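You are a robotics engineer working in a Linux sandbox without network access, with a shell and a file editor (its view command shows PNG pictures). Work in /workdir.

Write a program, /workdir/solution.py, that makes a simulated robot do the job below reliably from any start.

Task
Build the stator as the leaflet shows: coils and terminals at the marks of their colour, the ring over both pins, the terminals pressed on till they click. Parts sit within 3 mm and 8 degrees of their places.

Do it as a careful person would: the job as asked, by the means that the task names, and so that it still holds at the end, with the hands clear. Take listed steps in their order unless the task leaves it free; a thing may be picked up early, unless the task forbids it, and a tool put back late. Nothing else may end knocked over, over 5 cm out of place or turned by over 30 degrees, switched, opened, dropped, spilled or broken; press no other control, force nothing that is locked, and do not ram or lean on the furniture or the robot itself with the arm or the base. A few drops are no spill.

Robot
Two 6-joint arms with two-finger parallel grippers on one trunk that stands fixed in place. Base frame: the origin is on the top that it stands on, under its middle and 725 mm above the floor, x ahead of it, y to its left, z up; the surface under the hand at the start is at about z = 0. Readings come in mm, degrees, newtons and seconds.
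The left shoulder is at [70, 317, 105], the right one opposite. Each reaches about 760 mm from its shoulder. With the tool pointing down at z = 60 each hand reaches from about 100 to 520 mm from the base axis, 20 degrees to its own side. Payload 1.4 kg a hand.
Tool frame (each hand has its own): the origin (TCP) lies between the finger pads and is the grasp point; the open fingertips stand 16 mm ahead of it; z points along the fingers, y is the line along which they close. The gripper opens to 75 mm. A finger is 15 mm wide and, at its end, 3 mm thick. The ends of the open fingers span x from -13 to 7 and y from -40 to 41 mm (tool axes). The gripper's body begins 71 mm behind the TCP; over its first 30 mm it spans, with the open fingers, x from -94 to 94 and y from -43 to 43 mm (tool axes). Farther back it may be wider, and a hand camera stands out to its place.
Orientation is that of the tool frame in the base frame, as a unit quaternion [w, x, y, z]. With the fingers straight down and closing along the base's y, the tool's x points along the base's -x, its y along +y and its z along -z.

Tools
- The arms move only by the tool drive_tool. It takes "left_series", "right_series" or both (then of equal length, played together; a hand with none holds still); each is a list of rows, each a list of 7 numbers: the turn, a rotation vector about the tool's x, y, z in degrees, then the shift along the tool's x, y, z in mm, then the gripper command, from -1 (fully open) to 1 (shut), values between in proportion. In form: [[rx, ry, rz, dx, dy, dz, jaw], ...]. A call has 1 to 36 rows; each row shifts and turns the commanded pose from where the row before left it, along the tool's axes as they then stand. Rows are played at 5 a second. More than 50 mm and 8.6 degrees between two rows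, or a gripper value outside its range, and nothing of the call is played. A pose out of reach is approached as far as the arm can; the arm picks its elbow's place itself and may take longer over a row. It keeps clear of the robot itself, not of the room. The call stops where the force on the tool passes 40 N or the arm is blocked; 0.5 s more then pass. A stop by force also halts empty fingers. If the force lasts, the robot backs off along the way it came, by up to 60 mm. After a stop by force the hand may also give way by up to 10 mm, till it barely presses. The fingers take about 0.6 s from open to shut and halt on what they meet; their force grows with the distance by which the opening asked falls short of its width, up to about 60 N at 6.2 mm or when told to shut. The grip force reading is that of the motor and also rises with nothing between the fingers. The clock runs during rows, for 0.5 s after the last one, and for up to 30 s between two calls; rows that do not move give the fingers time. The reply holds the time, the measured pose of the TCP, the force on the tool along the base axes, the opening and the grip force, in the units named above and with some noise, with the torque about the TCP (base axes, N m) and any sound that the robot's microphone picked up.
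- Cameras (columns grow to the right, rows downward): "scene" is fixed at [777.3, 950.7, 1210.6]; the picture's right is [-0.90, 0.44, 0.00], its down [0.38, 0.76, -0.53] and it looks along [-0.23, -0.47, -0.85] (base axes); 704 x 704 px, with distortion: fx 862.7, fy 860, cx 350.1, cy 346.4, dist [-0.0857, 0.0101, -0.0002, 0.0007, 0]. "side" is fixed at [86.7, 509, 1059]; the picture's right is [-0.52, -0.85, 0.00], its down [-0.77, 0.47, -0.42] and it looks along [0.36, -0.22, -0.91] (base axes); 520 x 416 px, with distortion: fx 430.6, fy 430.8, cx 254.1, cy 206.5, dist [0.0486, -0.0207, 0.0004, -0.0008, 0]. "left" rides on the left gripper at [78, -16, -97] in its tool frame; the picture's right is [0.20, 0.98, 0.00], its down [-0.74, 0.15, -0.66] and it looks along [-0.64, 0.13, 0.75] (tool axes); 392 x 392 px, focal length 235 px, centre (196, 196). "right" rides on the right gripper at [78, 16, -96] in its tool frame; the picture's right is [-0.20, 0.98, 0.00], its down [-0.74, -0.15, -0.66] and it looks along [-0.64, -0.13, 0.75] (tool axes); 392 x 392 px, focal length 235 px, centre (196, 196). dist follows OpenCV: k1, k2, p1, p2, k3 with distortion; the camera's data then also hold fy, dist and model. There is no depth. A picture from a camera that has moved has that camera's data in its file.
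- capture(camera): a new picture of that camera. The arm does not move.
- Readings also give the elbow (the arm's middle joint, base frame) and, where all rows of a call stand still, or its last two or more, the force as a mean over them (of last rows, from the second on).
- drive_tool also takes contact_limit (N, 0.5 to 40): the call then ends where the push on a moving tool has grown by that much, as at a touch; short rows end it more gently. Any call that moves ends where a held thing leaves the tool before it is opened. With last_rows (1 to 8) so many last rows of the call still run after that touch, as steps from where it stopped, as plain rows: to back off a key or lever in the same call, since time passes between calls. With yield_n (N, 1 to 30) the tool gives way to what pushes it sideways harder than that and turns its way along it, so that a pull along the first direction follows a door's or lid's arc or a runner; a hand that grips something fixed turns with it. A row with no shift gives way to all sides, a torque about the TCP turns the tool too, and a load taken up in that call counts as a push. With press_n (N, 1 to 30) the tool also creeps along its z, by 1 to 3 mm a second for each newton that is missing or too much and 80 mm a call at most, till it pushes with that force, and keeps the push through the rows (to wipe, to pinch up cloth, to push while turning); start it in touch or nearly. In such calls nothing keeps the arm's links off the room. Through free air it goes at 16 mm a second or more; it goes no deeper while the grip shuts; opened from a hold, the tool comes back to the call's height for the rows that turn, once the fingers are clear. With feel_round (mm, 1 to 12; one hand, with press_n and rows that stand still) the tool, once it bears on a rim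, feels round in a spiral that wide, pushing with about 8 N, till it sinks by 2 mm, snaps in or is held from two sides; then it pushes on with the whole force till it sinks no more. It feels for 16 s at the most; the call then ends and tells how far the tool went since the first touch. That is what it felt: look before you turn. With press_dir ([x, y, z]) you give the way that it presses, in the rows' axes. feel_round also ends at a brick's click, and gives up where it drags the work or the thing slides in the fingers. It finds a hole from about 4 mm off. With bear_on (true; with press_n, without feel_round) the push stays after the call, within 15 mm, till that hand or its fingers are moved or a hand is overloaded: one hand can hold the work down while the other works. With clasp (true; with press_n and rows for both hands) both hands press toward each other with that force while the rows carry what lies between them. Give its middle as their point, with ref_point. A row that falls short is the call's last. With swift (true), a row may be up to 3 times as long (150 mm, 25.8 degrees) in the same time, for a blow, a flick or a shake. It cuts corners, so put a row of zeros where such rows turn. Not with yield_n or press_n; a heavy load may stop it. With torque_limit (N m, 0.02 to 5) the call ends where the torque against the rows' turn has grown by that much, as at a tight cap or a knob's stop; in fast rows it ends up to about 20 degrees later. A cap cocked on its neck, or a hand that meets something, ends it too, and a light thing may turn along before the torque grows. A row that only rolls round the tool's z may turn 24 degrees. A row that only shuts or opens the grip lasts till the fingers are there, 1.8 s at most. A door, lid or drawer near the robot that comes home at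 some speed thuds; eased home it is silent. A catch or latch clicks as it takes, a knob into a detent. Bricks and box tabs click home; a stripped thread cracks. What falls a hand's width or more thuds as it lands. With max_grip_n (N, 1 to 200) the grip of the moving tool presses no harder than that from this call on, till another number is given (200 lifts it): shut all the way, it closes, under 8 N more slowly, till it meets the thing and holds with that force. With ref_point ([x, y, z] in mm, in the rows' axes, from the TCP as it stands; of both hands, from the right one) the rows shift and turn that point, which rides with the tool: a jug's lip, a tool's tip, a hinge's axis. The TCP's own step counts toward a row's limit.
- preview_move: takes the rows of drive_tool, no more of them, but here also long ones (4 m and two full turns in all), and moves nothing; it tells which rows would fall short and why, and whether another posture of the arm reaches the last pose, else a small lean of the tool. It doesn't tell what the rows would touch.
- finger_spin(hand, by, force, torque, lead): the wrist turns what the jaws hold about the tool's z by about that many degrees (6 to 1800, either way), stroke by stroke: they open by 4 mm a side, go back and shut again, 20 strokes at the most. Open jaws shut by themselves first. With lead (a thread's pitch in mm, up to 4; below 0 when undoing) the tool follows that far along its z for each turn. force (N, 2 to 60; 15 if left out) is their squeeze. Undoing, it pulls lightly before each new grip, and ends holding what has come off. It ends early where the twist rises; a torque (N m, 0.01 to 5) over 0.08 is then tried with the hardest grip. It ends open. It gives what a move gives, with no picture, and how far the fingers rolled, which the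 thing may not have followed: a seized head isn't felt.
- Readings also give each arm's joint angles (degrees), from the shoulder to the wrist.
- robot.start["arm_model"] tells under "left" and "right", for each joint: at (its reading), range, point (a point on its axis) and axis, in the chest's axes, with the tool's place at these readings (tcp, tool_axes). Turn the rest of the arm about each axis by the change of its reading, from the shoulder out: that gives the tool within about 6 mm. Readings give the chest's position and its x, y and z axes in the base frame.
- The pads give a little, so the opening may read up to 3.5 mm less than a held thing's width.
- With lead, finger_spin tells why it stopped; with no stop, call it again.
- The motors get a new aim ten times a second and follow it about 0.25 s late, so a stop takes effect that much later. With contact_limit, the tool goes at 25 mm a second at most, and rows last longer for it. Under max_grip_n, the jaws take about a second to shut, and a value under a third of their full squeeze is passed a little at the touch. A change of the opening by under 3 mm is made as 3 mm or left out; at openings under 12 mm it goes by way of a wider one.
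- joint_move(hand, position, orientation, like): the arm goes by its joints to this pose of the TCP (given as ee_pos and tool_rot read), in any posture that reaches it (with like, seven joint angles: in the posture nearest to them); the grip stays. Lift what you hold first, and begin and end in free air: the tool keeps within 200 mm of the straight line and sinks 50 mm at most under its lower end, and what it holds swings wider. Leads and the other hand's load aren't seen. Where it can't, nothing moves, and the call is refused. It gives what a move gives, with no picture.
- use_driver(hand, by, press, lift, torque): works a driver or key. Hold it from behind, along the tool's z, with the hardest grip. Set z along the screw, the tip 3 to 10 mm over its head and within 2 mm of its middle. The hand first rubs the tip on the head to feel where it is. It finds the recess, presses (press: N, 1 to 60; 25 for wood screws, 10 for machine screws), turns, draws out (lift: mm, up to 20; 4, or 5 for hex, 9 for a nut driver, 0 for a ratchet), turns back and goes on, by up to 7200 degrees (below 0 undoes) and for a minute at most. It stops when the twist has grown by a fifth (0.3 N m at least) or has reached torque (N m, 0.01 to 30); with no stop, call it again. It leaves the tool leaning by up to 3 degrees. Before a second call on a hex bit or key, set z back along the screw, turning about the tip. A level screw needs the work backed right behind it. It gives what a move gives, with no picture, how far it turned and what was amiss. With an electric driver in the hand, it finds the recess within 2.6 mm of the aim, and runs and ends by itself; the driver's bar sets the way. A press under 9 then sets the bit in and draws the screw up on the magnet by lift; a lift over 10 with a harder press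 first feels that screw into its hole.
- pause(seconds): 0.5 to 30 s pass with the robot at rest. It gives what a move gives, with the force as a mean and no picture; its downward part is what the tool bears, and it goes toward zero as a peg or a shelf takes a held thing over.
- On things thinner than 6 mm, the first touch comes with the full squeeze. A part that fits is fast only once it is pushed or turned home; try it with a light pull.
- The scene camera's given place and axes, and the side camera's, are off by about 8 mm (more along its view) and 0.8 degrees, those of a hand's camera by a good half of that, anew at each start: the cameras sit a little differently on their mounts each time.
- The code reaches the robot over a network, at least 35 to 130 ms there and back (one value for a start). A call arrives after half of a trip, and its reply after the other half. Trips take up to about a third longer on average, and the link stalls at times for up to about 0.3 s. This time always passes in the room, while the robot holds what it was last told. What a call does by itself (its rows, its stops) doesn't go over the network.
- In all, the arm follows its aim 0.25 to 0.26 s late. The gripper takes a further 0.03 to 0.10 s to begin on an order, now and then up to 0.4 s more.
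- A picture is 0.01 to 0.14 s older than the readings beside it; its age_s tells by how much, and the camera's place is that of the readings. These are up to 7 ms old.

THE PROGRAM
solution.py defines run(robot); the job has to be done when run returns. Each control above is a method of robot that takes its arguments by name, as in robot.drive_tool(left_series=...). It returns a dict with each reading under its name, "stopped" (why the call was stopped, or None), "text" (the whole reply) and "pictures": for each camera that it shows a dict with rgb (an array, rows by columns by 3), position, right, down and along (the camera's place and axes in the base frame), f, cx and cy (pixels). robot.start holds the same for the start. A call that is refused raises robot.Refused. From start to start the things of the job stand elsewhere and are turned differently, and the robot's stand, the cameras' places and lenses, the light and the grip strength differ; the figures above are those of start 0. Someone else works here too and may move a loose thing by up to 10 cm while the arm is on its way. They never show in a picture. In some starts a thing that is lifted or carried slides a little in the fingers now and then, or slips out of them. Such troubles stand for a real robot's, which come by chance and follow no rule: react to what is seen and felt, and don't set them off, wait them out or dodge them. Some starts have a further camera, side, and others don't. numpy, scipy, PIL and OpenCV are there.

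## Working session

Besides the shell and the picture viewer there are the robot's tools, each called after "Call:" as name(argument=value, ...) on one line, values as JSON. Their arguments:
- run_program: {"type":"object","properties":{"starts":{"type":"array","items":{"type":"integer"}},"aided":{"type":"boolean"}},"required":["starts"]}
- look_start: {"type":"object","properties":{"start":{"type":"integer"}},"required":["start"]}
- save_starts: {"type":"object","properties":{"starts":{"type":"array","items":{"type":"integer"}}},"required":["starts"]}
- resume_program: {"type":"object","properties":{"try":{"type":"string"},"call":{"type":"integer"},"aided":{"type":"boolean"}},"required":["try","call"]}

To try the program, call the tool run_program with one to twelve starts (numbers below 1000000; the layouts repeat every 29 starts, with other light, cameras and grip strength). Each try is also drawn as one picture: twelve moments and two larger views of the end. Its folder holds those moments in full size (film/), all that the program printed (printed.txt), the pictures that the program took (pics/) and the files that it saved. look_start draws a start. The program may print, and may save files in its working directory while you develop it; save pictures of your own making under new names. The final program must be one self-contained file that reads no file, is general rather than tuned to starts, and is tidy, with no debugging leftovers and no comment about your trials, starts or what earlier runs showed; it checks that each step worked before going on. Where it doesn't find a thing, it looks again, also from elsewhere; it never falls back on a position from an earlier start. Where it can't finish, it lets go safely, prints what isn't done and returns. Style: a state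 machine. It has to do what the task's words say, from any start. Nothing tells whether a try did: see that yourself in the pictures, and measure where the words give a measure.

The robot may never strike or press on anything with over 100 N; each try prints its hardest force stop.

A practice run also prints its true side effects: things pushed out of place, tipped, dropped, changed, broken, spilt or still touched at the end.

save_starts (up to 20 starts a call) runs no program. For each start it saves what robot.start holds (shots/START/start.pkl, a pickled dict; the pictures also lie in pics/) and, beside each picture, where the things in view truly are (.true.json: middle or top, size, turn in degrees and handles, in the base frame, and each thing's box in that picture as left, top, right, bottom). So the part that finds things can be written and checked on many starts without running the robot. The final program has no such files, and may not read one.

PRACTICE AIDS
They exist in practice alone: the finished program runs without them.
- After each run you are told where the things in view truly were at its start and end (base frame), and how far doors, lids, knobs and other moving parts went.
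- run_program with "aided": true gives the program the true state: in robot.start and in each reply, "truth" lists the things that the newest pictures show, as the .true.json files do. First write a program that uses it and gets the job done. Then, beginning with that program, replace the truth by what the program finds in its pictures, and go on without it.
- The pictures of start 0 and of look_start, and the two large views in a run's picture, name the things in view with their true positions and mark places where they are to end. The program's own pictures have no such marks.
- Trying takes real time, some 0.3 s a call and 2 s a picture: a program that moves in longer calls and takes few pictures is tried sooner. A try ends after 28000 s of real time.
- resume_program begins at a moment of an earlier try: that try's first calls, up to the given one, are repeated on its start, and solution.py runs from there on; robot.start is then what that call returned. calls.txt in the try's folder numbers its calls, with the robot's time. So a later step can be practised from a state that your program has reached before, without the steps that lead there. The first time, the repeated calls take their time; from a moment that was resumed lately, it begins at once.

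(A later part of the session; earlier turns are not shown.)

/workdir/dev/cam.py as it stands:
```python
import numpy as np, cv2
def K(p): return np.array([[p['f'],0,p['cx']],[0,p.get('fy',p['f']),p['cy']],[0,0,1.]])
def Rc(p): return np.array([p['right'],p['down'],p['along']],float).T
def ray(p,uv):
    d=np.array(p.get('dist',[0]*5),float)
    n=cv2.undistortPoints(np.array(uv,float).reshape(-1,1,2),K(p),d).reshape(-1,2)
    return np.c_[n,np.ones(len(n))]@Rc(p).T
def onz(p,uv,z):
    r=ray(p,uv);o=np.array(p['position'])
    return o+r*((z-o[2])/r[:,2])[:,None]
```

```bash
cd /workdir; cat > dev/explib.py <<'E'
import numpy as np, pickle, time, os
from scipy.spatial.transform import Rotation as Rot
def qR(q): return Rot.from_quat([q[1],q[2],q[3],q[0]]).as_matrix()
def down(yaw,pitch=0.,roll=0.):
    return Rot.from_euler('z',yaw,degrees=True).as_matrix()@np.diag([-1.,1,-1])@Rot.from_euler('yx',[pitch,roll],degrees=True).as_matrix()
class A:
    def __init__(s,robot,hand):
        s.r=robot;s.h=hand;s.last=robot.start;s.log=[('start',robot.start)];s.jaw=-1.
        s.p,s.R=s.pose()
    def pose(s): return np.array(s.last[s.h+'_ee_pos']),qR(s.last[s.h+'_tool_rot'])
    def go(s,p,R,jaw=None,mm=35,deg=8,tag='',hold=0,**kw):
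        if jaw is not None: s.jaw=jaw
        p=np.array(p,float);p0,R0=s.p,s.R
        rv=Rot.from_matrix(R0.T@R).as_rotvec(degrees=True)
        n=int(max(1,np.ceil(np.linalg.norm(p-p0)/mm),np.ceil(np.linalg.norm(rv)/deg)))
        rows=[];Rk=R0
        for i in range(n):
            rows.append([*(rv/n),*(Rk.T@(p-p0)/n),s.jaw]);Rk=Rk@Rot.from_rotvec(rv/n,degrees=True).as_matrix()
        rows+=[[0,0,0,0,0,0,s.jaw]]*hold
        t=time.time()
        s.last=s.r.drive_tool(**{s.h+'_series':[[float(x) for x in r] for r in rows]},**kw)
        s.p,s.R=p,R
        pm,Rm=s.pose()
        print(tag,'n',n,'cmd',p.round(1),'err',(pm-p).round(1),Rot.from_matrix(Rm@R.T).as_rotvec(degrees=True).round(1),'F',s.last[s.h+'_ft_force'],'w',s.last[s.h+'_width'],s.last['stopped'],list(s.last['pictures']),'t',s.last['time_s'],'real %.1f'%(time.time()-t))
        s.log.append((tag,s.last));return s.last
    def cap(s,cam=None,tag=''):
        t=time.time()
        r=s.r.capture(camera=cam or s.h);s.log.append((tag,r));print('cap',tag,'real %.1f'%(time.time()-t),r.get('time_s'),list(r));return r
    def save(s,name='log.pkl'): pickle.dump(s.log,open(name,'wb'))
E
cat dev/explib.py > solution.py; cat >> solution.py <<'E'
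def run(robot):
    print(os.getcwd(),os.listdir('.'),os.path.exists('/workdir/dev/explib.py'))
    a=A(robot,'left')
    r=a.go(a.p+[0,0,100],a.R,tag='up')
    print(r['text'])
    for i in range(3): a.go(a.p,a.R,tag='still')
    a.go([330,400,210],down(-20),tag='mid')
    a.go([330,190,210],down(-20),tag='over')
    r=a.cap(tag='over');print(r['text'])
    a.go([370,170,120],down(-20),tag='over2');a.cap()
    a.go([380,170,90],down(-20),tag='over3');a.cap()
    a.go([340,190,90],down(-20),tag='over4');a.cap()
    a.go([300,210,90],down(-20),tag='over5');a.cap()
    for d in [(1,0,0),(1,0,0),(1,0,0),(1,0,0),(-1,0,0),(-1,0,0),(-1,0,0),(0,1,0),(0,1,0),(0,1,0),(0,-1,0),(0,-1,0),(0,-1,0),(0,0,1),(0,0,1),(0,0,1),(0,0,-1),(0,0,-1),(0,0,-1)]:
        a.go(a.p+np.array(d)*2,a.R,tag='step')
    a.go([356,447,150],down(20),tag='coil')
    for yaw in (-70,-25,20,65,110):
        R=down(yaw,-10)
        a.go(np.array([356,447,80])+R[:,0]*-20,R,tag='coil');a.cap()
    a.save()
E
```

```text
(no output)
```

Call:
run_program(starts=[0], aided=true)

```text
start 0: the program ran to its end; ended at 38 s after 45 calls; force stops 1, the hardest at 40 N; side effects: none; picture: runs/003_start0/film.png
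truly, at the start (base frame, mm): red coil middle [561.0, 357.0, 31.0], turned -138.0 degrees; red coil middle [329.0, 60.0, 26.0], turned 68.0 degrees; yellow coil middle [508.0, 310.0, 31.0], turned -138.0 degrees; yellow coil middle [236.0, 152.0, 26.0], turned -135.0 degrees; blue coil middle [527.0, 394.0, 31.0], turned -138.0 degrees; blue coil middle [235.0, -16.0, 26.0], turned -165.0 degrees; red coil middle [103.0, 109.0, 31.0], turned -136.0 degrees; red coil middle [356.0, 447.0, 26.0], turned 112.0 degrees; yellow coil middle [137.0, 73.0, 31.0], turned -136.0 degrees; yellow coil middle [594.0, 319.0, 31.0], turned -138.0 degrees; blue coil middle [188.0, 121.0, 31.0], turned -136.0 degrees; blue coil middle [542.0, 273.0, 31.0], turned -138.0 degrees; connection ring middle [679.0, 470.0, 13.0], turned -90.0 degrees; red terminal middle [186.0, -57.0, 8.0], turned -178.0 degrees; yellow terminal middle [108.0, -88.0, 8.0], turned -98.0 degrees; blue terminal middle [341.0, -110.0, 8.0], turned -56.0 degrees
truly, at the end (base frame, mm): red coil middle [561.0, 357.0, 31.0], turned -138.0 degrees; red coil middle [329.0, 60.0, 26.0], turned 68.0 degrees; yellow coil middle [508.0, 310.0, 31.0], turned -138.0 degrees; yellow coil middle [236.0, 152.0, 26.0], turned -135.0 degrees; blue coil middle [527.0, 394.0, 31.0], turned -138.0 degrees; blue coil middle [235.0, -16.0, 26.0], turned -165.0 degrees; red coil middle [103.0, 109.0, 31.0], turned -136.0 degrees; red coil middle [354.0, 443.0, 26.0], turned 124.0 degrees; yellow coil middle [137.0, 73.0, 31.0], turned -136.0 degrees; yellow coil middle [594.0, 319.0, 31.0], turned -138.0 degrees; blue coil middle [188.0, 121.0, 31.0], turned -136.0 degrees; blue coil middle [542.0, 273.0, 31.0], turned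 -138.0 degrees; connection ring middle [679.0, 470.0, 13.0], turned -90.0 degrees; red terminal middle [186.0, -57.0, 8.0], turned -178.0 degrees; yellow terminal middle [108.0, -88.0, 8.0], turned -98.0 degrees; blue terminal middle [341.0, -110.0, 8.0], turned -56.0 degrees
9.9 -14.4] [-2.5  0.4 -0.5] F [0.7, -0.1, -0.4] w 75.2 None [] t 17.3 real 0.6
step n 1 cmd [302. 214.  90.] err [ 19.8 -20.3 -15.3] [-2.5  0.4 -0.4] F [0.1, -1.0, 0.0] w 75.2 None [] t 18.1 real 0.3
step n 1 cmd [302. 216.  90.] err [ 19.  -19.7 -16. ] [-2.5  0.4 -0.4] F [1.4, -1.1, 0.9] w 75.2 None [] t 18.8 real 0.3
step n 1 cmd [302. 214.  90.] err [ 18.3 -19.  -15.9] [-2.5  0.6 -0.6] F [1.1, 0.4, 0.5] w 75.2 None [] t 19.6 real 0.3
step n 1 cmd [302. 212.  90.] err [ 18.1 -18.  -16. ] [-2.4  0.7 -0.6] F [0.1, 0.8, -0.5] w 75.2 None [] t 20.3 real 0.3
step n 1 cmd [302. 210.  90.] err [ 17.6 -17.6 -15.6] [-2.5  0.4 -0.6] F [-0.3, -0.1, 0.2] w 75.2 None [] t 21.1 real 0.3
step n 1 cmd [302. 210.  92.] err [ 18.7 -18.  -15.7] [-2.5  0.4 -0.6] F [-0.7, 0.4, -1.2] w 75.2 None [] t 21.8 real 0.3
step n 1 cmd [302. 210.  94.] err [ 18.7 -18.  -16.5] [-2.5  0.4 -0.6] F [0.4, 0.1, 0.9] w 75.2 None [] t 22.6 real 0.6
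step n 1 cmd [302. 210.  96.] err [ 18.5 -18.  -16.2] [-2.5  0.6 -0.6] F [-0.2, 0.1, -0.6] w 75.2 None [] t 23.3 real 0.3
step n 1 cmd [302. 210.  94.] err [ 18.9 -18.9 -14.7] [-2.5  0.4 -0.6] F [0.7, -0.4, 1.0] w 75.2 None [] t 24.1 real 0.3
step n 1 cmd [302. 210.  92.] err [ 19.9 -19.4 -12.9] [-2.7  0.1 -0.6] F [0.8, 0.0, 0.4] w 75.2 None [] t 24.8 real 0.3
step n 1 cmd [302. 210.  90.] err [ 20.2 -19.4 -12.6] [-2.7  0.  -0.6] F [2.6, -1.2, 1.2] w 75.2 None [] t 25.6 real 0.3
coil n 8 cmd [356. 447. 150.] err [ 17.3 -17.2 -23.8] [-2.  -0.4 -0.7] F [-3.1, -1.4, -2.1] w 75.2 None [] t 27.7 real 0.7
coil n 12 cmd [362.7 428.5  83.5] err [ 20.1 -17.5 -24.2] [-2.   0.2 -0. ] F [-1.0, -1.5, -0.4] w 75.2 None [] t 30.7 real 1.4
cap  real 0.4 None ['stopped', 'text', 'taken', 'truth', 'pictures']
coil n 6 cmd [373.9 438.7  83.5] err [ 20.2 -21.6 -23.8] [-2.3  0.  -0.9] F [-4.7, -0.5, -1.1] w 75.2 None [] t 32.5 real 0.7
cap  real 0.4 None ['stopped', 'text', 'taken', 'truth', 'pictures']
coil n 6 cmd [374.5 453.7  83.5] err [ 20.6 -20.4 -22.5] [-2.4 -0.2 -0.9] F [1.7, 0.6, 0.3] w 75.2 None [] t 34.4 real 0.5
cap  real 0.6 None ['stopped', 'text', 'taken', 'truth', 'pictures']
coil n 6 cmd [364.3 464.9  83.5] err [ 21.8 -19.9 -24.4] [-2.4 -0.  -0.5] F [3.7, 1.1, 1.0] w 75.2 None [] t 36.2 real 0.5
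cap  real 0.4 None ['stopped', 'text', 'taken', 'truth', 'pictures']
coil n 6 cmd [349.3 465.5  83.5] err [ 23.2 -19.5 -24.6] [-2.4 -0.1 -0.8] F [1.9, 1.4, 0.6] w 75.2 None [] t 38.0 real 0.6
cap  real 0.4 None ['stopped', 'text', 'taken', 'truth', 'pictures']
```

```bash
cd /workdir; ls runs/003_start0 runs/003_start0/pics; head -c 7000 runs/003_start0/printed.txt; head -20 runs/003_start0/calls.txt | cut -c1-250
```

```text
runs/003_start0:
calls.txt
film
film.png
log.pkl
pics
printed.txt
solution.py

runs/003_start0/pics:
000_left.json
000_left.png
000_right.json
000_right.png
000_scene.json
000_scene.png
000_side.json
000_side.png
008_left.json
008_left.png
010_left.json
010_left.png
012_left.json
012_left.png
014_left.json
014_left.png
017_left.json
017_left.png
042_left.json
042_left.png
044_left.json
044_left.png
047_left.json
047_left.png
049_left.json
049_left.png
051_left.json
051_left.png
/workdir/runs/003_start0 ['.link', 'solution.py', 'printed.txt', 'pics'] True
up n 3 cmd [195.2 625.8 209.3] err [  0.   -2.  -46.2] [ 0.1  0.  -0.1] F [-2.3, -3.3, -2.6] w 75.2 None [] t 1.0 real 0.4
time_s: 1.0
left_ee_pos: [195.2, 623.8, 163.1]
left_tool_rot: [0.0, -0.002, 1.0, 0.009]
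left_ft_force: [-2.3, -3.3, -2.6]
left_moment: [0.02, 0.01, -0.02]
left_width: 75.2
left_grasp_force: 0.1
left_joint angles: [-60.8, 22.3, 0.0, 69.1, 87.7, 90.5, -60.6]
left_elbow: [119.0, 405.1, 349.1]
left hand out of reach, approached as far as the arm can: row 2 (row 2: joint 4 at its end (1 is at the shoulder); short by 12.0 mm and 0.0 degrees)
right_ee_pos: [388.4, -220.6, 118.2]
right_tool_rot: [-0.017, 0.002, 1.0, -0.002]
right_ft_force: [-0.3, 0.2, 0.8]
right_moment: [0.03, -0.04, -0.02]
right_width: 75.2
right_grasp_force: 0.1
right_joint angles: [11.9, 26.2, 0.0, 74.1, 81.5, 89.8, 12.1]
right_elbow: [193.9, -272.0, 342.0]
left joints allow a turn about the tool's z of: [50.0, -10.0]
chest position: [0.1, 0.0, 105.0]
chest axes: [[1.0, 0.0, 0.0], [0.0, 1.0, 0.0], [0.0, 0.0, 1.0]]
still n 1 cmd [195.2 625.8 209.3] err [ -0.2  -1.  -45.6] [ 0.2 -0.1 -0. ] F [0.4, -0.8, -1.1] w 75.2 None [] t 1.8 real 0.3
still n 1 cmd [195.2 625.8 209.3] err [ -0.2  -1.  -45.6] [ 0.2 -0.1 -0. ] F [-0.4, -0.8, 0.2] w 75.2 None [] t 2.5 real 0.3
still n 1 cmd [195.2 625.8 209.3] err [ -0.2  -1.  -45.6] [ 0.2 -0.1 -0. ] F [0.0, -0.9, -0.6] w 75.2 None [] t 3.2 real 0.3
mid n 8 cmd [330. 400. 210.] err [ -2.3   0.7 -43.2] [ 0.1 -0.2  0.1] F [-1.9, 0.0, -1.9] w 75.2 None [] t 5.4 real 0.9
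over n 6 cmd [330. 190. 210.] err [ -0.4  -3.5 -45.4] [-0.4 -0.2 -0. ] F [-1.6, 0.8, -1.0] w 75.2 None [] t 7.2 real 1.0
cap over real 0.4 None ['stopped', 'text', 'taken', 'truth', 'pictures']
taken
over2 n 3 cmd [370. 170. 120.] err [ -6.7  -2.  -34.9] [-0.6 -0.1 -0.1] F [0.3, 1.7, 5.4] w 74.8 None [] t 8.3 real 0.5
cap  real 0.4 None ['stopped', 'text', 'taken', 'truth', 'pictures']
over3 n 1 cmd [380. 170.  90.] err [-15.3  -0.8  -7.4] [-1.6  0.2 -0.5] F [-3.5, 1.7, 17.3] w 74.8 None [] t 9.2 real 0.7
cap  real 0.3 None ['stopped', 'text', 'taken', 'truth', 'pictures']
over4 n 2 cmd [340. 190.  90.] err [ 14.8 -18.4 -12. ] [-2.4  0.9 -0.5] F [-0.3, -0.2, -0.1] w 75.2 stopped in row 2 (left hand): the force on the tool passed its limit at 40 N (the readings are from after the stop); the commanded pose is now the measured one [] t 10.1 real 0.5
cap  real 0.4 None ['stopped', 'text', 'taken', 'truth', 'pictures']
over5 n 2 cmd [300. 210.  90.] err [ 18.2 -19.9 -14.7] [-2.6  0.6 -0.5] F [1.5, -0.6, 1.4] w 75.2 None [] t 11.1 real 0.4
cap  real 0.6 None ['stopped', 'text', 'taken', 'truth', 'pictures']
step n 1 cmd [302. 210.  90.] err [ 15.8 -20.  -14.6] [-2.5  0.6 -0.6] F [-0.8, 0.4, -1.7] w 75.2 None [] t 11.9 real 0.3
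step n 1 cmd [304. 210.  90.] err [ 16.8 -19.4 -13.6] [-2.6  0.2 -0.5] F [-0.7, 0.0, 0.7] w 75.2 None [] t 12.7 real 0.3
step n 1 cmd [306. 210.  90.] err [ 17.1 -19.3 -13.4] [-2.6  0.2 -0.4] F [-1.7, 0.9, -0.9] w 75.2 None [] t 13.4 real 0.3
step n 1 cmd [308. 210.  90.] err [ 16.8 -20.4 -13.7] [-2.7  0.1 -0.5] F [-4.1, 2.2, -1.0] w 75.2 None [] t 14.2 real 0.3
step n 1 cmd [306. 210.  90.] err [ 19.8 -19.7 -13.4] [-2.7  0.1 -0.4] F [0.5, -0.3, -1.0] w 75.2 None [] t 15.0 real 0.3
step n 1 cmd [304. 210.  90.] err [ 20.2 -19.6 -14.3] [-2.5  0.3 -0.5] F [0.0, -0.4, -0.3] w 75.2 None [] t 15.7 real 0.3
step n 1 cmd [302. 210.  90.] err [ 20.1 -19.4 -14.1] [-2.5  0.3 -0.5] F [3.3, -1.2, 0.1] w 75.2 None [] t 16.6 real 0.3
step n 1 cmd [302. 212.  90.] err [ 19.4 -19.9 -14.4] [-2.5  0.4 -0.5] F [0.7, -0.1, -0.4] w 75.2 None [] t 17.3 real 0.6
step n 1 cmd [302. 214.  90.] err [ 19.8 -20.3 -15.3] [-2.5  0.4 -0.4] F [0.1, -1.0, 0.0] w 75.2 None [] t 18.1 real 0.3
step n 1 cmd [302. 216.  90.] err [ 19.  -19.7 -16. ] [-2.5  0.4 -0.4] F [1.4, -1.1, 0.9] w 75.2 None [] t 18.8 real 0.3
step n 1 cmd [302. 214.  90.] err [ 18.3 -19.  -15.9] [-2.5  0.6 -0.6] F [1.1, 0.4, 0.5] w 75.2 None [] t 19.6 real 0.3
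step n 1 cmd [302. 212.  90.] err [ 18.1 -18.  -16. ] [-2.4  0.7 -0.6] F [0.1, 0.8, -0.5] w 75.2 None [] t 20.3 real 0.3
step n 1 cmd [302. 210.  90.] err [ 17.6 -17.6 -15.6] [-2.5  0.4 -0.6] F [-0.3, -0.1, 0.2] w 75.2 None [] t 21.1 real 0.3
step n 1 cmd [302. 210.  92.] err [ 18.7 -18.  -15.7] [-2.5  0.4 -0.6] F [-0.7, 0.4, -1.2] w 75.2 None [] t 21.8 real 0.3
step n 1 cmd [302. 210.  94.] err [ 18.7 -18.  -16.5] [-2.5  0.4 -0.6] F [0.4, 0.1, 0.9] w 75.2 None [] t 22.6 real 0.6
step n 1 cmd [302. 210.  96.] err [ 18.5 -18.  -16.2] [-2.5  0.6 -0.6] F [-0.2, 0.1, -0.6] w 75.2 None [] t 23.3 real 0.3
step n 1 cmd [302. 210.  94.] err [ 18.9 -18.9 -14.7] [-2.5  0.4 -0.6] F [0.7, -0.4, 1.0] w 75.2 None [] t 24.1 real 0.3
step n 1 cmd [302. 210.  92.] err [ 19.9 -19.4 -12.9] [-2.7  0.1 -0.6] F [0.8, 0.0, 0.4] w 75.2 None [] t 24.8 real 0.3
step n 1 cmd [302. 210.  90.] err [ 20.2 -19.4 -12.6] [-2.7  0.  -0.6] F [2.6, -1.2, 1.2] w 75.2 None [] t 25.6 real 0.3
coil n 8 cmd [356. 447. 150.] err [ 17.3 -17.2 -23.8] [-2.  -0.4 -0.7] F [-3.1, -1.4, -2.1] w 75.2 None [] t 27.7 real 0.7
coil n 12 cmd [362.7 428.5  83.5] err [ 20.1 -17.5 -24.2] [-2.   0.2 -0. ] F [-1.0, -1.5, -0.4] w 75.2 None [] t 30.7 real 1.4
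cap  real 0.4 None ['stopped', 'text', 'taken', 'truth', 'pictures']
coil n 6 cmd [373.9 438.7  83.5] err [ 20.2 -21.6 -23.8] [-2.3  0.  -0.9] F [-4.7, -0.5, -1.1] w 75.2 None [] t 32.5 real 0.7
cap  real 0.4 None ['stopped', 'text', 'taken', 'truth', 'pictures']
coil n 6 cmd [374.5 453.7  83.5] err [ 20.6 -20.4 -22.5] [-2.4 -0.2 -0.9] F [1.7, 0.6, 0.3] w 75.2 None [] t 34.4 real 0.5
cap  real 0.6 None ['stopped', 'text', 'taken', 'truth', 'pictures']
coil n 6 cmd [364.3 464.9  83.5] err [ 21.8 -19.9 -24.4] [-2.4 -0.  -0.5] F [3.7, 1.1, 1.0] w 75.2 None [] t 36.2 real 0.5
cap  real 0.4 None ['stopped', 'text', 'taken', 'truth', 'pictures']
coil n 6 cmd [349.3 465.5  83.5] err [ 23.2 -19.5 -24.6] [-2.4 -0.1 -0.8] F [1.9, 1.4, 0.6] w 75.2 None [] t 38.0 real 0.6
cap  real 0.4 None ['stopped', 'text', 'taken', 'truth', 'pictures']
1 1.0 s drive_tool
2 1.8 s drive_tool
3 2.5 s drive_tool
4 3.2 s drive_tool
5 5.4 s drive_tool
6 7.2 s drive_tool
7 7.2 s capture
8 8.3 s drive_tool
9 8.4 s capture
10 9.2 s drive_tool
11 9.2 s capture
12 10.1 s drive_tool
13 10.2 s capture
14 11.1 s drive_tool
15 11.2 s capture
16 11.9 s drive_tool
17 12.7 s drive_tool
18 13.4 s drive_tool
19 14.2 s drive_tool
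20 15.0 s drive_tool
```

View /workdir/runs/003_start0/film.png

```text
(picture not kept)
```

```bash
cd /workdir; cat > dev/mont.py <<'E'
import sys,cv2,numpy as np
out,cols,s=sys.argv[1],int(sys.argv[2]),float(sys.argv[3])
ims=[]
for f in sys.argv[4:]:
    im=cv2.resize(cv2.imread(f),None,fx=s,fy=s,interpolation=cv2.INTER_CUBIC if s>1 else cv2.INTER_AREA)
    cv2.putText(im,f.split('/')[-1],(3,im.shape[0]-5),0,0.45,(0,255,255),1);ims.append(im)
H=max(i.shape[0] for i in ims);W=max(i.shape[1] for i in ims)
ims=[cv2.copyMakeBorder(i,0,H-i.shape[0],0,W-i.shape[1],0) for i in ims]
while len(ims)%cols: ims.append(ims[0]*0)
cv2.imwrite(out,np.vstack([np.hstack(ims[i:i+cols]) for i in range(0,len(ims),cols)]))
E
P=runs/003_start0/pics; python3 dev/mont.py v/a.png 2 2.2 $P/008_left.png $P/010_left.png $P/014_left.png $P/017_left.png; python3 dev/mont.py v/b.png 3 1.6 $P/04[2479]_left.png $P/051_left.png
```

```text
(no output)
```

View /workdir/v/a.png

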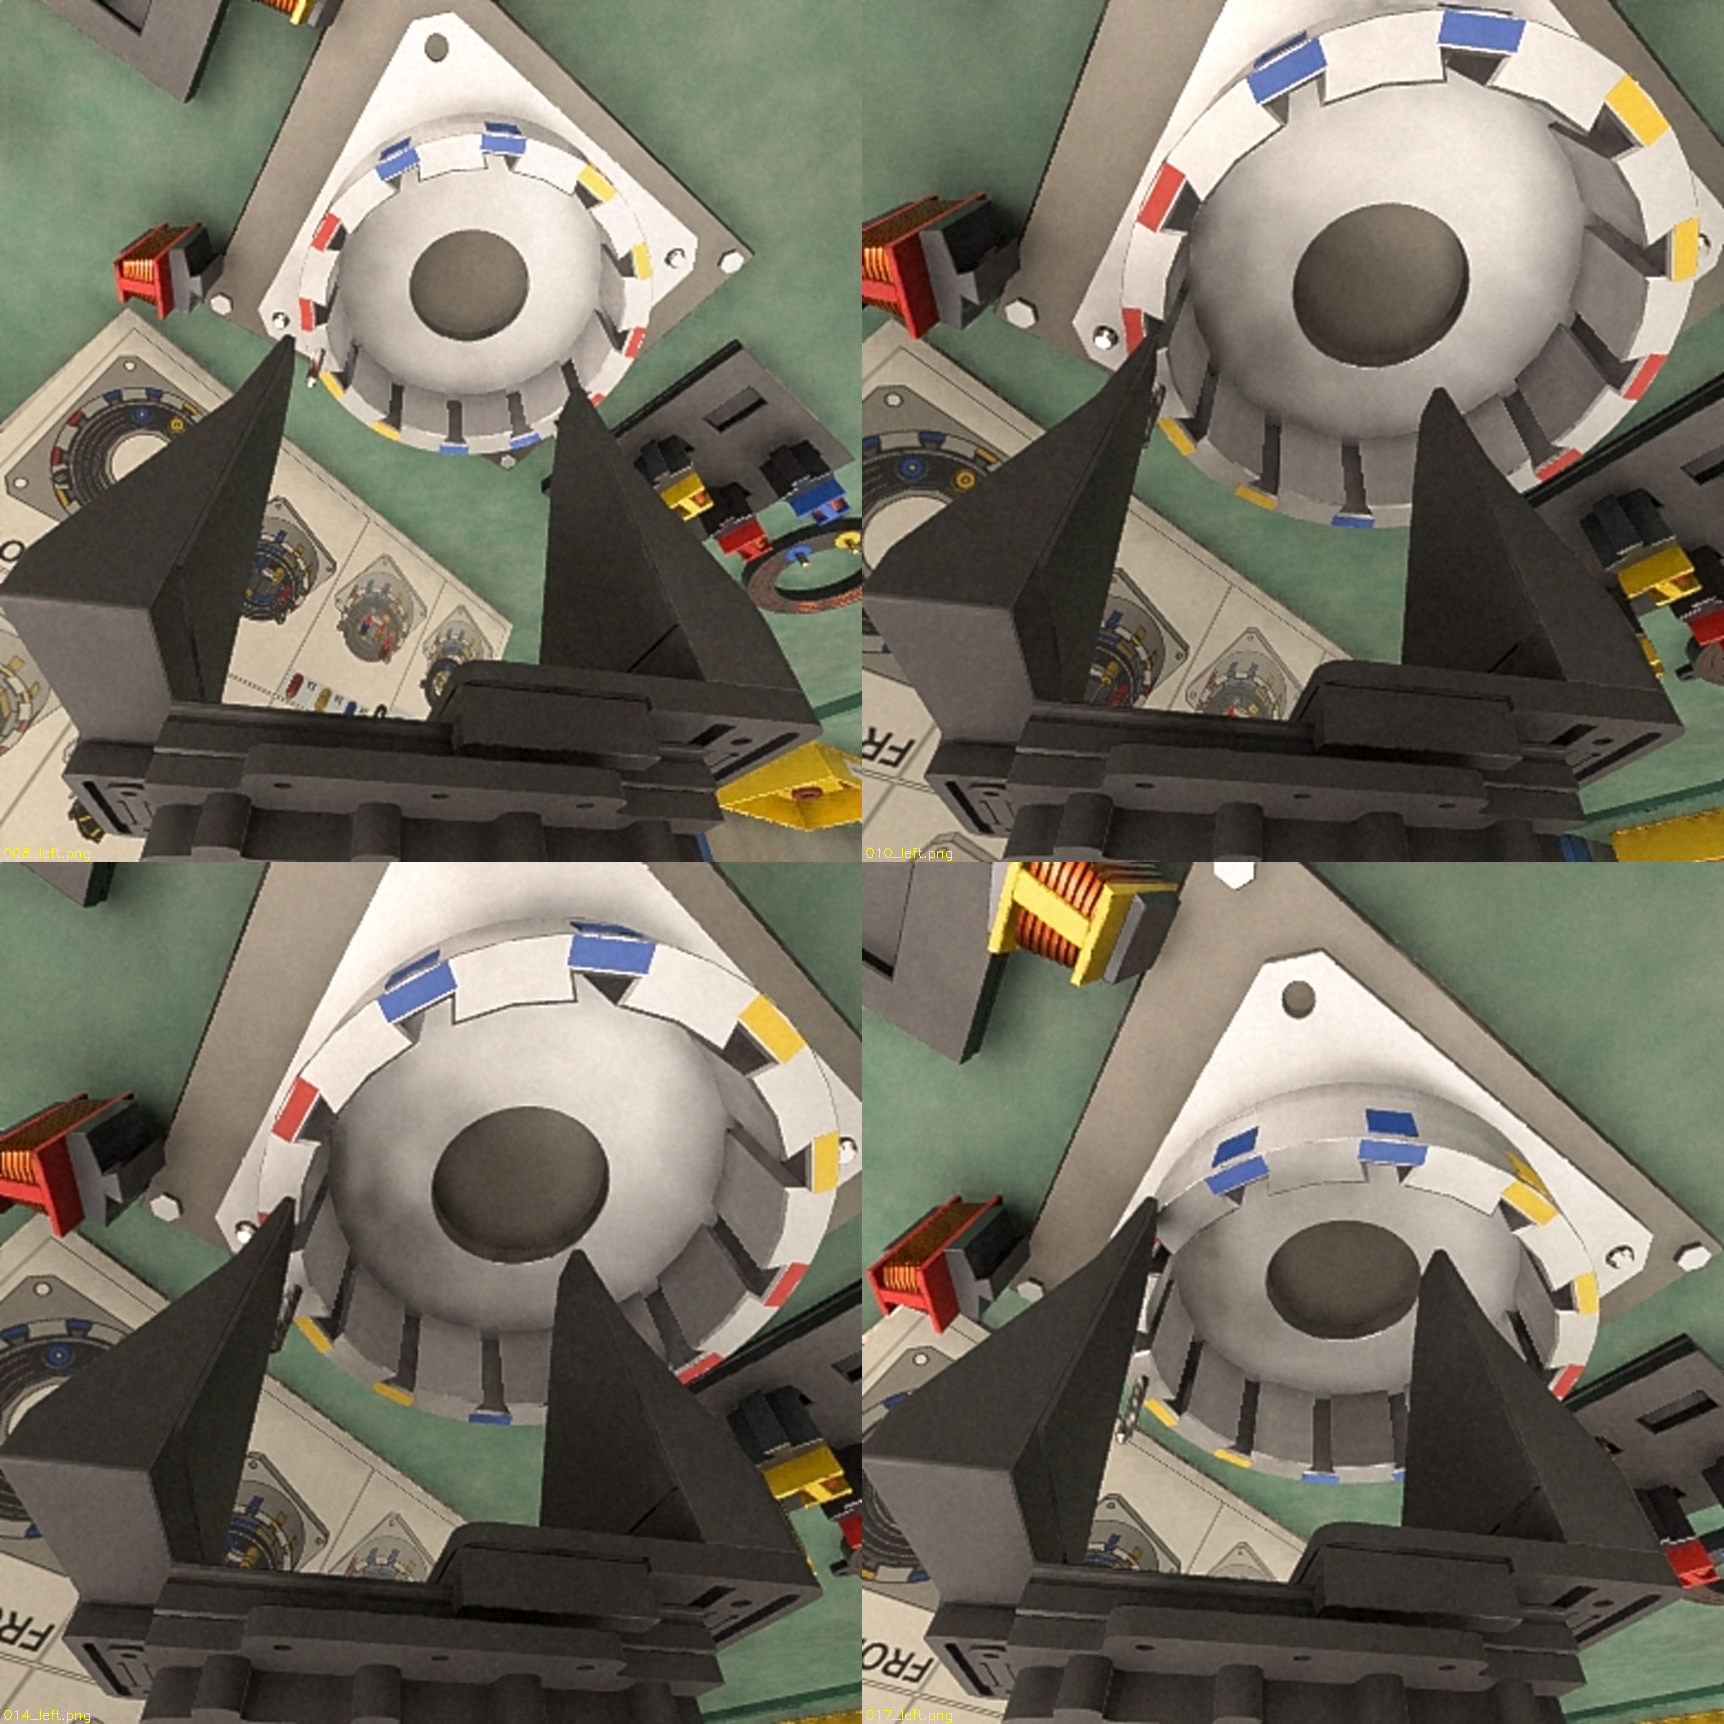

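View /workdir/v/b.png

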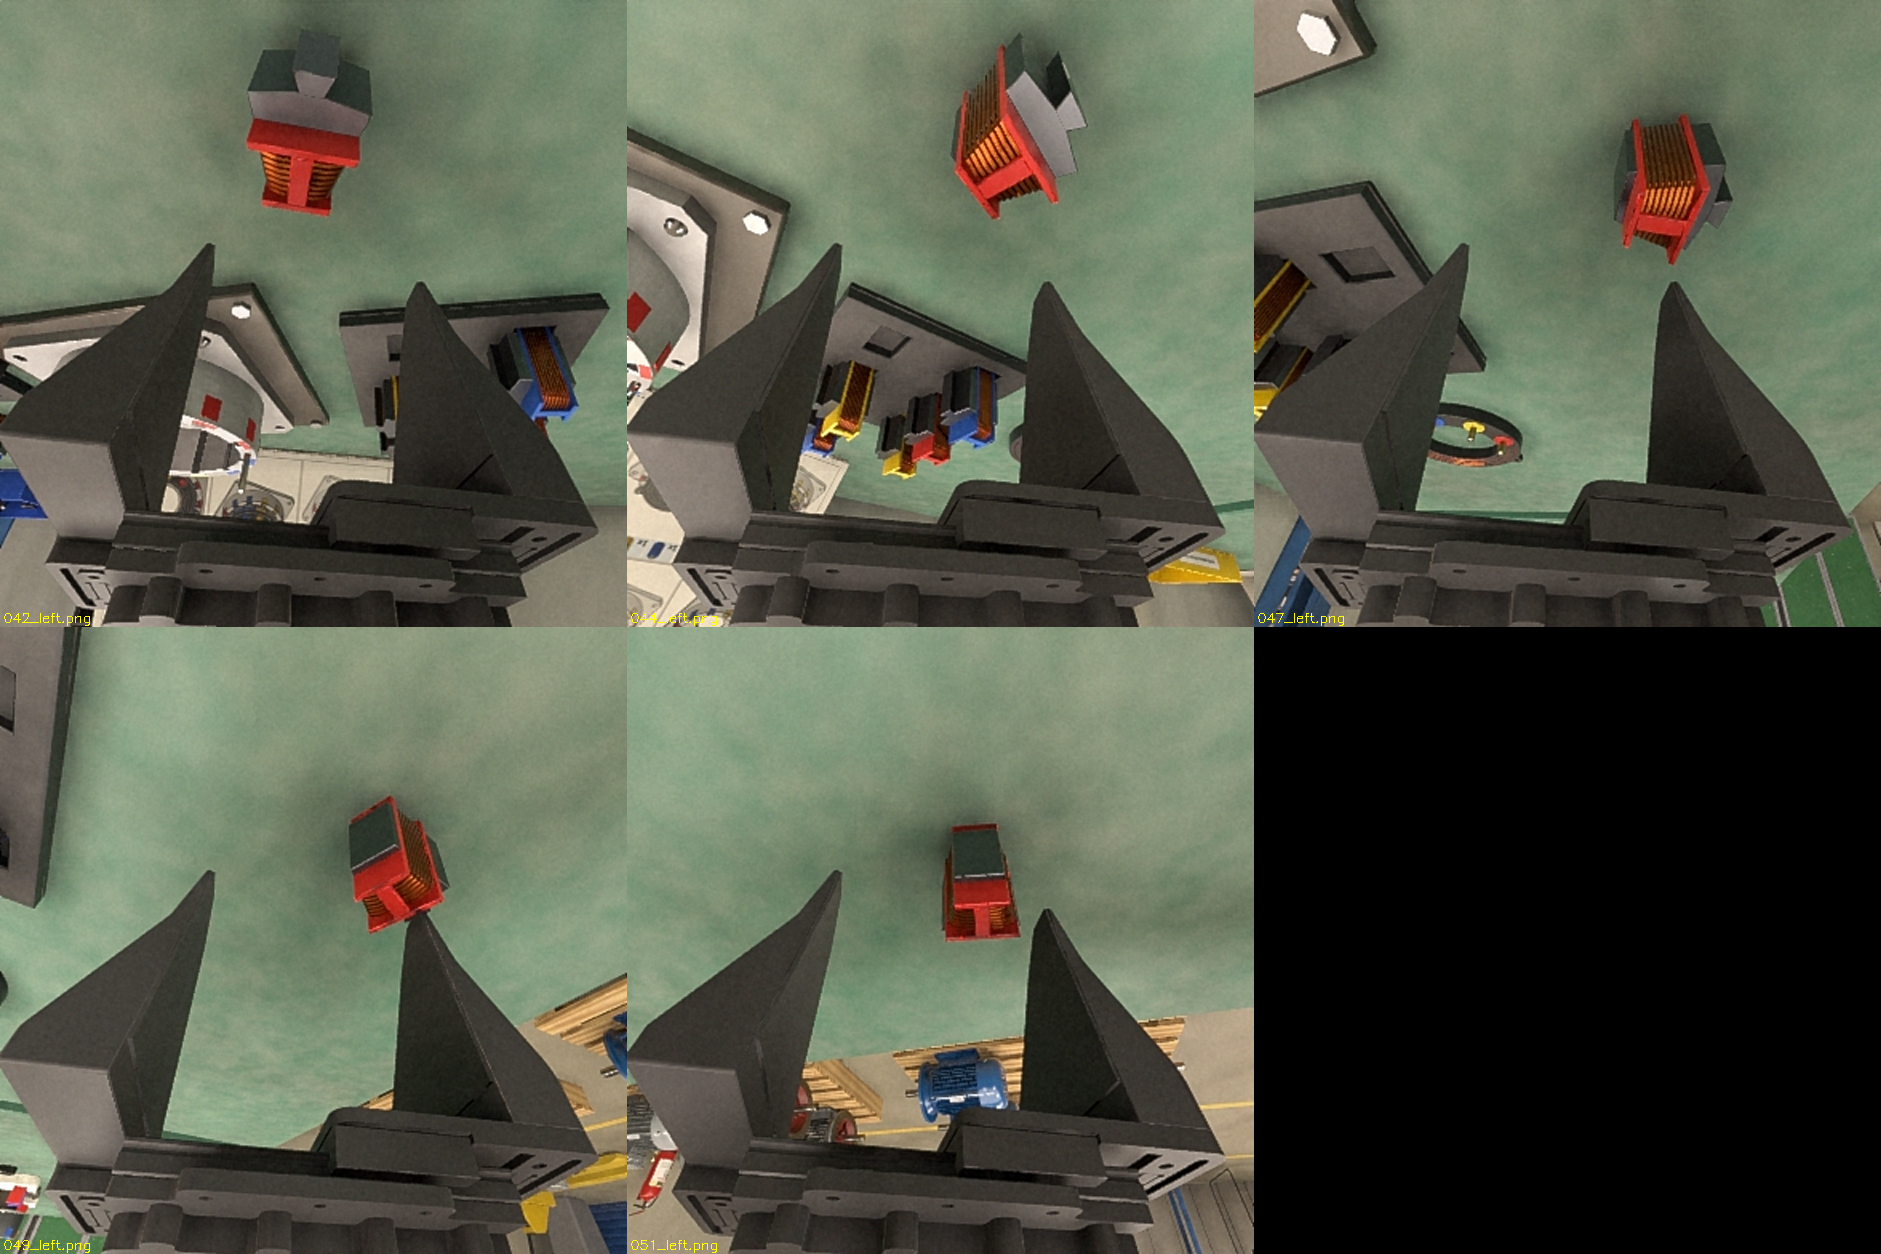

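```bash
cd /workdir; python3 - <<'E'
import sys;sys.path.insert(0,'dev')
from explib import *
from cam import *
np.set_printoptions(suppress=True,precision=3,linewidth=200)
def fk(m,q,chest):
    R=np.eye(3);t=np.zeros(3)
    for a,p,ax,x in zip(m['at'],m['point'],m['axis'],q):
        ax=np.array(ax)
        if not ax.any(): continue
        Rj=Rot.from_rotvec(ax/np.linalg.norm(ax)*(x-a),degrees=True).as_matrix()
        t=t+R@(np.array(p)-Rj@p);R=R@Rj
    return R@m['tcp']+t+chest,R@np.array(m['tool_axes']).T
log=pickle.load(open('runs/003_start0/log.pkl','rb'))
m=log[0][1]['arm_model']['left']
for tag,r in log[::4]:
    if 'left_ee_pos' in r:
        p,R=fk(m,r['left_joint angles'],[0,0,105])
        print(tag,r['left_joint angles'],p-r['left_ee_pos'],Rot.from_matrix(R@qR(r['left_tool_rot']).T).as_rotvec(degrees=True))
for i in range(0,29,2):
    s=pickle.load(open(f'shots/{i}/start.pkl','rb'))
    for h in ('left','right'):
        c=s['pictures'][h];R=qR(s[h+'_tool_rot']);p=np.array(s[h+'_ee_pos'])
        print(i,h,R.T@(c['position']-p),R.T@c['along'],R.T@c['right'],c['f'],c['cx'],c['cy'],c.get('dist'),c['rgb'].shape)
# zero-pose model
for i in (0,1,5):
  s=pickle.load(open(f'shots/{i}/start.pkl','rb'))
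  for h in ('left','right'):
    m=s['arm_model'][h];q=[0,0,0,90,90,90,0]
    R=np.eye(3);t=np.zeros(3);o=[]
    for a,p,ax,x in zip(m['at'],m['point'],m['axis'],q):
        ax=np.array(ax)
        if not ax.any(): continue
        o.append(((R@p+t).round(1).tolist(),(R@ax).round(2).tolist()))
        Rj=Rot.from_rotvec(ax/np.linalg.norm(ax)*(x-a),degrees=True).as_matrix()
        t=t+R@(np.array(p)-Rj@p);R=R@Rj
    print(h,o,R@m['tcp']+t,(R@np.array(m['tool_axes']).T).round(3).tolist())
E
```

```text
start [-61.0, 21.5, 0.0, 82.5, 75.2, 90.5, -60.7] [-0.005  0.329  0.014] [ 0.024  0.055 -0.037]
still [-60.9, 22.4, 0.0, 68.9, 87.7, 90.5, -60.6] [ 0.155 -0.079 -0.52 ] [-0.03   0.07  -0.035]
over2 [22.9, 22.8, 0.0, 86.2, 70.7, 89.5, 2.8] [ 0.066 -0.019 -0.289] [0.032 0.048 0.05 ]
over4 [22.0, 21.2, 0.0, 90.2, 68.7, 87.4, 1.5] [-0.335  0.085 -0.423] [0.031 0.171 0.009]
step [21.4, 12.0, 0.0, 102.6, 65.0, 87.5, 0.9] [ 0.314  0.343 -0.047] [-0.008 -0.015  0.115]
step [20.9, 13.0, 0.0, 101.0, 65.1, 87.5, 0.5] [-0.017  0.062 -0.02 ] [ 0.004 -0.074 -0.02 ]
step [20.6, 12.5, 0.0, 102.2, 65.0, 87.5, 0.2] [-0.359  0.147 -0.217] [ 0.041  0.156 -0.012]
step [21.0, 12.2, 0.0, 102.6, 64.8, 87.5, 0.3] [ 0.119 -0.084 -0.124] [ 0.007  0.072 -0.087]
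step [21.1, 12.2, 0.0, 101.4, 65.9, 87.5, 0.5] [-0.139  0.124  0.104] [-0.027 -0.013  0.013]
coil [-17.5, 17.1, 0.0, 98.6, 64.6, 78.1, -87.4] [-0.147 -0.065  0.044] [-0.058 -0.028  0.074]
coil [-22.6, 21.7, 0.0, 92.4, 56.8, 87.2, -3.0] [-0.158 -0.149 -0.137] [-0.049  0.15   0.075]
coil [-28.5, 18.1, 0.0, 97.6, 63.6, 97.7, 80.6] [0.243 0.321 0.139] [ 0.064 -0.092 -0.036]
0 left [ 77.602 -16.013 -95.272] [-0.641  0.134  0.756] [ 0.203  0.979 -0.001] 235.1 196.0 196.0 None (392, 392, 3)
0 right [ 77.649  16.158 -96.283] [-0.642 -0.131  0.755] [-0.202  0.979 -0.001] 235.1 196.0 196.0 None (392, 392, 3)
2 left [ 77.723 -16.479 -95.616] [-0.645  0.134  0.753] [ 0.202  0.979 -0.001] 235.1 196.0 196.0 None (392, 392, 3)
2 right [ 77.794  15.816 -96.475] [-0.644 -0.133  0.753] [-0.203  0.979 -0.001] 235.1 196.0 196.0 None (392, 392, 3)
4 left [ 78.682 -15.878 -95.038] [-0.642  0.132  0.755] [0.202 0.979 0.   ] 235.1 196.0 196.0 None (392, 392, 3)
4 right [ 78.599  16.771 -96.554] [-0.642 -0.134  0.755] [-0.204  0.979  0.   ] 235.1 196.0 196.0 None (392, 392, 3)
6 left [ 78.642 -15.838 -95.309] [-0.641  0.133  0.756] [ 0.202  0.979 -0.001] 235.1 196.0 196.0 None (392, 392, 3)
6 right [ 78.761  16.336 -96.417] [-0.642 -0.132  0.755] [-0.202  0.979 -0.   ] 235.1 196.0 196.0 None (392, 392, 3)
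8 left [ 78.424 -15.921 -95.212] [-0.644  0.133  0.754] [0.203 0.979 0.   ] 235.1 196.0 196.0 None (392, 392, 3)
8 right [ 78.657  16.929 -96.136] [-0.644 -0.135  0.753] [-0.203  0.979  0.002] 235.1 196.0 196.0 None (392, 392, 3)
10 left [ 78.544 -16.129 -95.132] [-0.643  0.131  0.755] [0.202 0.979 0.001] 235.1 196.0 196.0 None (392, 392, 3)
10 right [ 78.821  16.533 -96.345] [-0.642 -0.134  0.755] [-0.204  0.979  0.001] 235.1 196.0 196.0 None (392, 392, 3)
12 left [ 77.918 -16.507 -95.442] [-0.644  0.135  0.753] [ 0.204  0.979 -0.   ] 235.1 196.0 196.0 None (392, 392, 3)
12 right [ 77.747  16.326 -96.305] [-0.644 -0.134  0.753] [-0.204  0.979 -0.   ] 235.1 196.0 196.0 None (392, 392, 3)
14 left [ 77.593 -16.11  -95.419] [-0.643  0.132  0.754] [0.203 0.979 0.001] 235.1 196.0 196.0 None (392, 392, 3)
14 right [ 77.483  16.46  -96.392] [-0.643 -0.135  0.754] [-0.203  0.979  0.002] 235.1 196.0 196.0 None (392, 392, 3)
16 left [ 78.147 -16.272 -94.956] [-0.645  0.132  0.753] [0.202 0.98  0.   ] 235.1 196.0 196.0 None (392, 392, 3)
16 right [ 77.688  15.993 -96.362] [-0.644 -0.134  0.753] [-0.204  0.979  0.   ] 235.1 196.0 196.0 None (392, 392, 3)
18 left [ 78.193 -16.881 -95.498] [-0.644  0.135  0.753] [ 0.204  0.979 -0.002] 235.1 196.0 196.0 None (392, 392, 3)
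18 right [ 78.021  16.03  -96.227] [-0.644 -0.132  0.753] [-0.202  0.979 -0.001] 235.1 196.0 196.0 None (392, 392, 3)
20 left [ 77.771 -16.331 -95.214] [-0.644  0.135  0.753] [ 0.205  0.979 -0.   ] 235.1 196.0 196.0 None (392, 392, 3)
20 right [ 77.848  15.934 -96.267] [-0.644 -0.134  0.753] [-0.202  0.979  0.001] 235.1 196.0 196.0 None (392, 392, 3)
22 left [ 78.493 -16.003 -95.515] [-0.643  0.132  0.754] [0.202 0.979 0.   ] 235.1 196.0 196.0 None (392, 392, 3)
22 right [ 78.43   16.308 -96.706] [-0.642 -0.133  0.755] [-0.203  0.979 -0.   ] 235.1 196.0 196.0 None (392, 392, 3)
24 left [ 78.23  -16.281 -95.906] [-0.643  0.134  0.754] [ 0.202  0.979 -0.001] 235.1 196.0 196.0 None (392, 392, 3)
24 right [ 78.009  17.133 -96.474] [-0.642 -0.135  0.755] [-0.204  0.979  0.001] 235.1 196.0 196.0 None (392, 392, 3)
26 left [ 78.63  -15.933 -95.571] [-0.642  0.132  0.755] [ 0.201  0.979 -0.   ] 235.1 196.0 196.0 None (392, 392, 3)
26 right [ 78.655  16.481 -96.244] [-0.641 -0.134  0.755] [-0.204  0.979  0.   ] 235.1 196.0 196.0 None (392, 392, 3)
28 left [ 78.013 -16.031 -95.423] [-0.644  0.133  0.754] [0.203 0.979 0.001] 235.1 196.0 196.0 None (392, 392, 3)
28 right [ 78.024  16.591 -96.438] [-0.644 -0.132  0.754] [-0.203  0.979 -0.002] 235.1 196.0 196.0 None (392, 392, 3)
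left [([60.0, 300.0, -40.9], [0.0, 0.0, -1.0]), ([80.0, 300.0, 0.0], [-0.0, 1.0, 0.0]), ([80.0, 300.0, 264.0], [-0.0, 1.0, 0.0]), ([325.0, 300.0, 324.0], [-0.0, 1.0, 0.0]), ([364.5, 300.1, 250.0], [1.0, 0.0, -0.0]), ([325.0, 300.1, 214.7], [0.0, -0.0, 1.0])] [281.013 300.024  83.659] [[-1.0, -0.0, -0.0], [-0.0, 1.0, 0.0], [0.0, 0.0, -1.0]]
right [([60.0, -300.0, -40.9], [0.0, 0.0, 1.0]), ([80.0, -300.0, 0.0], [-0.0, 1.0, 0.0]), ([80.0, -299.9, 264.1], [-0.0, 1.0, 0.0]), ([324.9, -300.0, 324.0], [-0.0, 1.0, 0.0]), ([364.4, -300.0, 250.0], [-1.0, -0.0, -0.0]), ([325.0, -300.0, 214.7], [0.0, 0.0, -1.0])] [ 280.934 -300.025   83.707] [[-1.0, -0.0, 0.0], [-0.0, 1.0, 0.0], [-0.0, 0.0, -1.0]]
left [([60.0, 300.0, -40.9], [0.0, 0.0, -1.0]), ([80.0, 300.0, 0.0], [-0.0, 1.0, 0.0]), ([80.0, 300.0, 264.0], [-0.0, 1.0, -0.0]), ([325.0, 300.0, 324.0], [-0.0, 1.0, 0.0]), ([364.5, 300.0, 250.0], [1.0, 0.0, 0.0]), ([325.0, 300.0, 214.8], [-0.0, -0.0, 1.0])] [280.973 300.047  83.715] [[-1.0, 0.0, 0.0], [0.0, 1.0, 0.0], [-0.0, 0.0, -1.0]]
right [([60.0, -300.0, -40.9], [0.0, 0.0, 1.0]), ([80.0, -299.9, 0.0], [0.0, 1.0, 0.0]), ([80.0, -300.0, 264.1], [0.0, 1.0, -0.0]), ([325.0, -300.0, 324.1], [0.0, 1.0, -0.0]), ([364.5, -300.1, 250.0], [-1.0, 0.0, -0.0]), ([325.0, -300.1, 214.7], [-0.0, 0.0, -1.0])] [ 280.985 -300.037   83.717] [[-1.0, 0.0, -0.0], [0.0, 1.0, 0.0], [-0.0, 0.0, -1.0]]
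left [([60.0, 300.0, -40.9], [0.0, 0.0, -1.0]), ([80.0, 300.0, -0.0], [-0.0, 1.0, 0.0]), ([80.0, 299.9, 264.1], [-0.0, 1.0, 0.0]), ([325.0, 300.0, 324.0], [-0.0, 1.0, 0.0]), ([364.5, 300.0, 250.0], [1.0, 0.0, 0.0]), ([325.0, 300.0, 214.8], [-0.0, -0.0, 1.0])] [280.988 300.062  83.773] [[-1.0, -0.0, 0.0], [-0.0, 1.0, 0.0], [-0.0, 0.0, -1.0]]
right [([60.0, -300.0, -40.9], [0.0, 0.0, 1.0]), ([80.0, -300.0, 0.0], [-0.0, 1.0, 0.0]), ([80.0, -300.0, 264.1], [-0.0, 1.0, 0.0]), ([324.9, -300.0, 324.0], [-0.0, 1.0, -0.0]), ([364.4, -300.0, 250.0], [-1.0, -0.0, -0.0]), ([325.0, -300.0, 214.7], [-0.0, -0.0, -1.0])] [ 281.04  -299.948   83.762] [[-1.0, -0.0, -0.0], [-0.0, 1.0, -0.0], [-0.0, -0.0, -1.0]]
```

Call:
save_starts(starts=[29,30,34,46])

```text
shots/29: start.pkl, pics/000_scene.true.json, pics/000_right.true.json, pics/000_left.true.json, pics/000_side.true.json
shots/30: start.pkl, pics/000_scene.true.json, pics/000_right.true.json, pics/000_left.true.json, pics/000_side.true.json
shots/34: start.pkl, pics/000_scene.true.json, pics/000_right.true.json, pics/000_left.true.json, pics/000_side.true.json
shots/46: start.pkl, pics/000_scene.true.json, pics/000_right.true.json, pics/000_left.true.json, pics/000_side.true.json
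```

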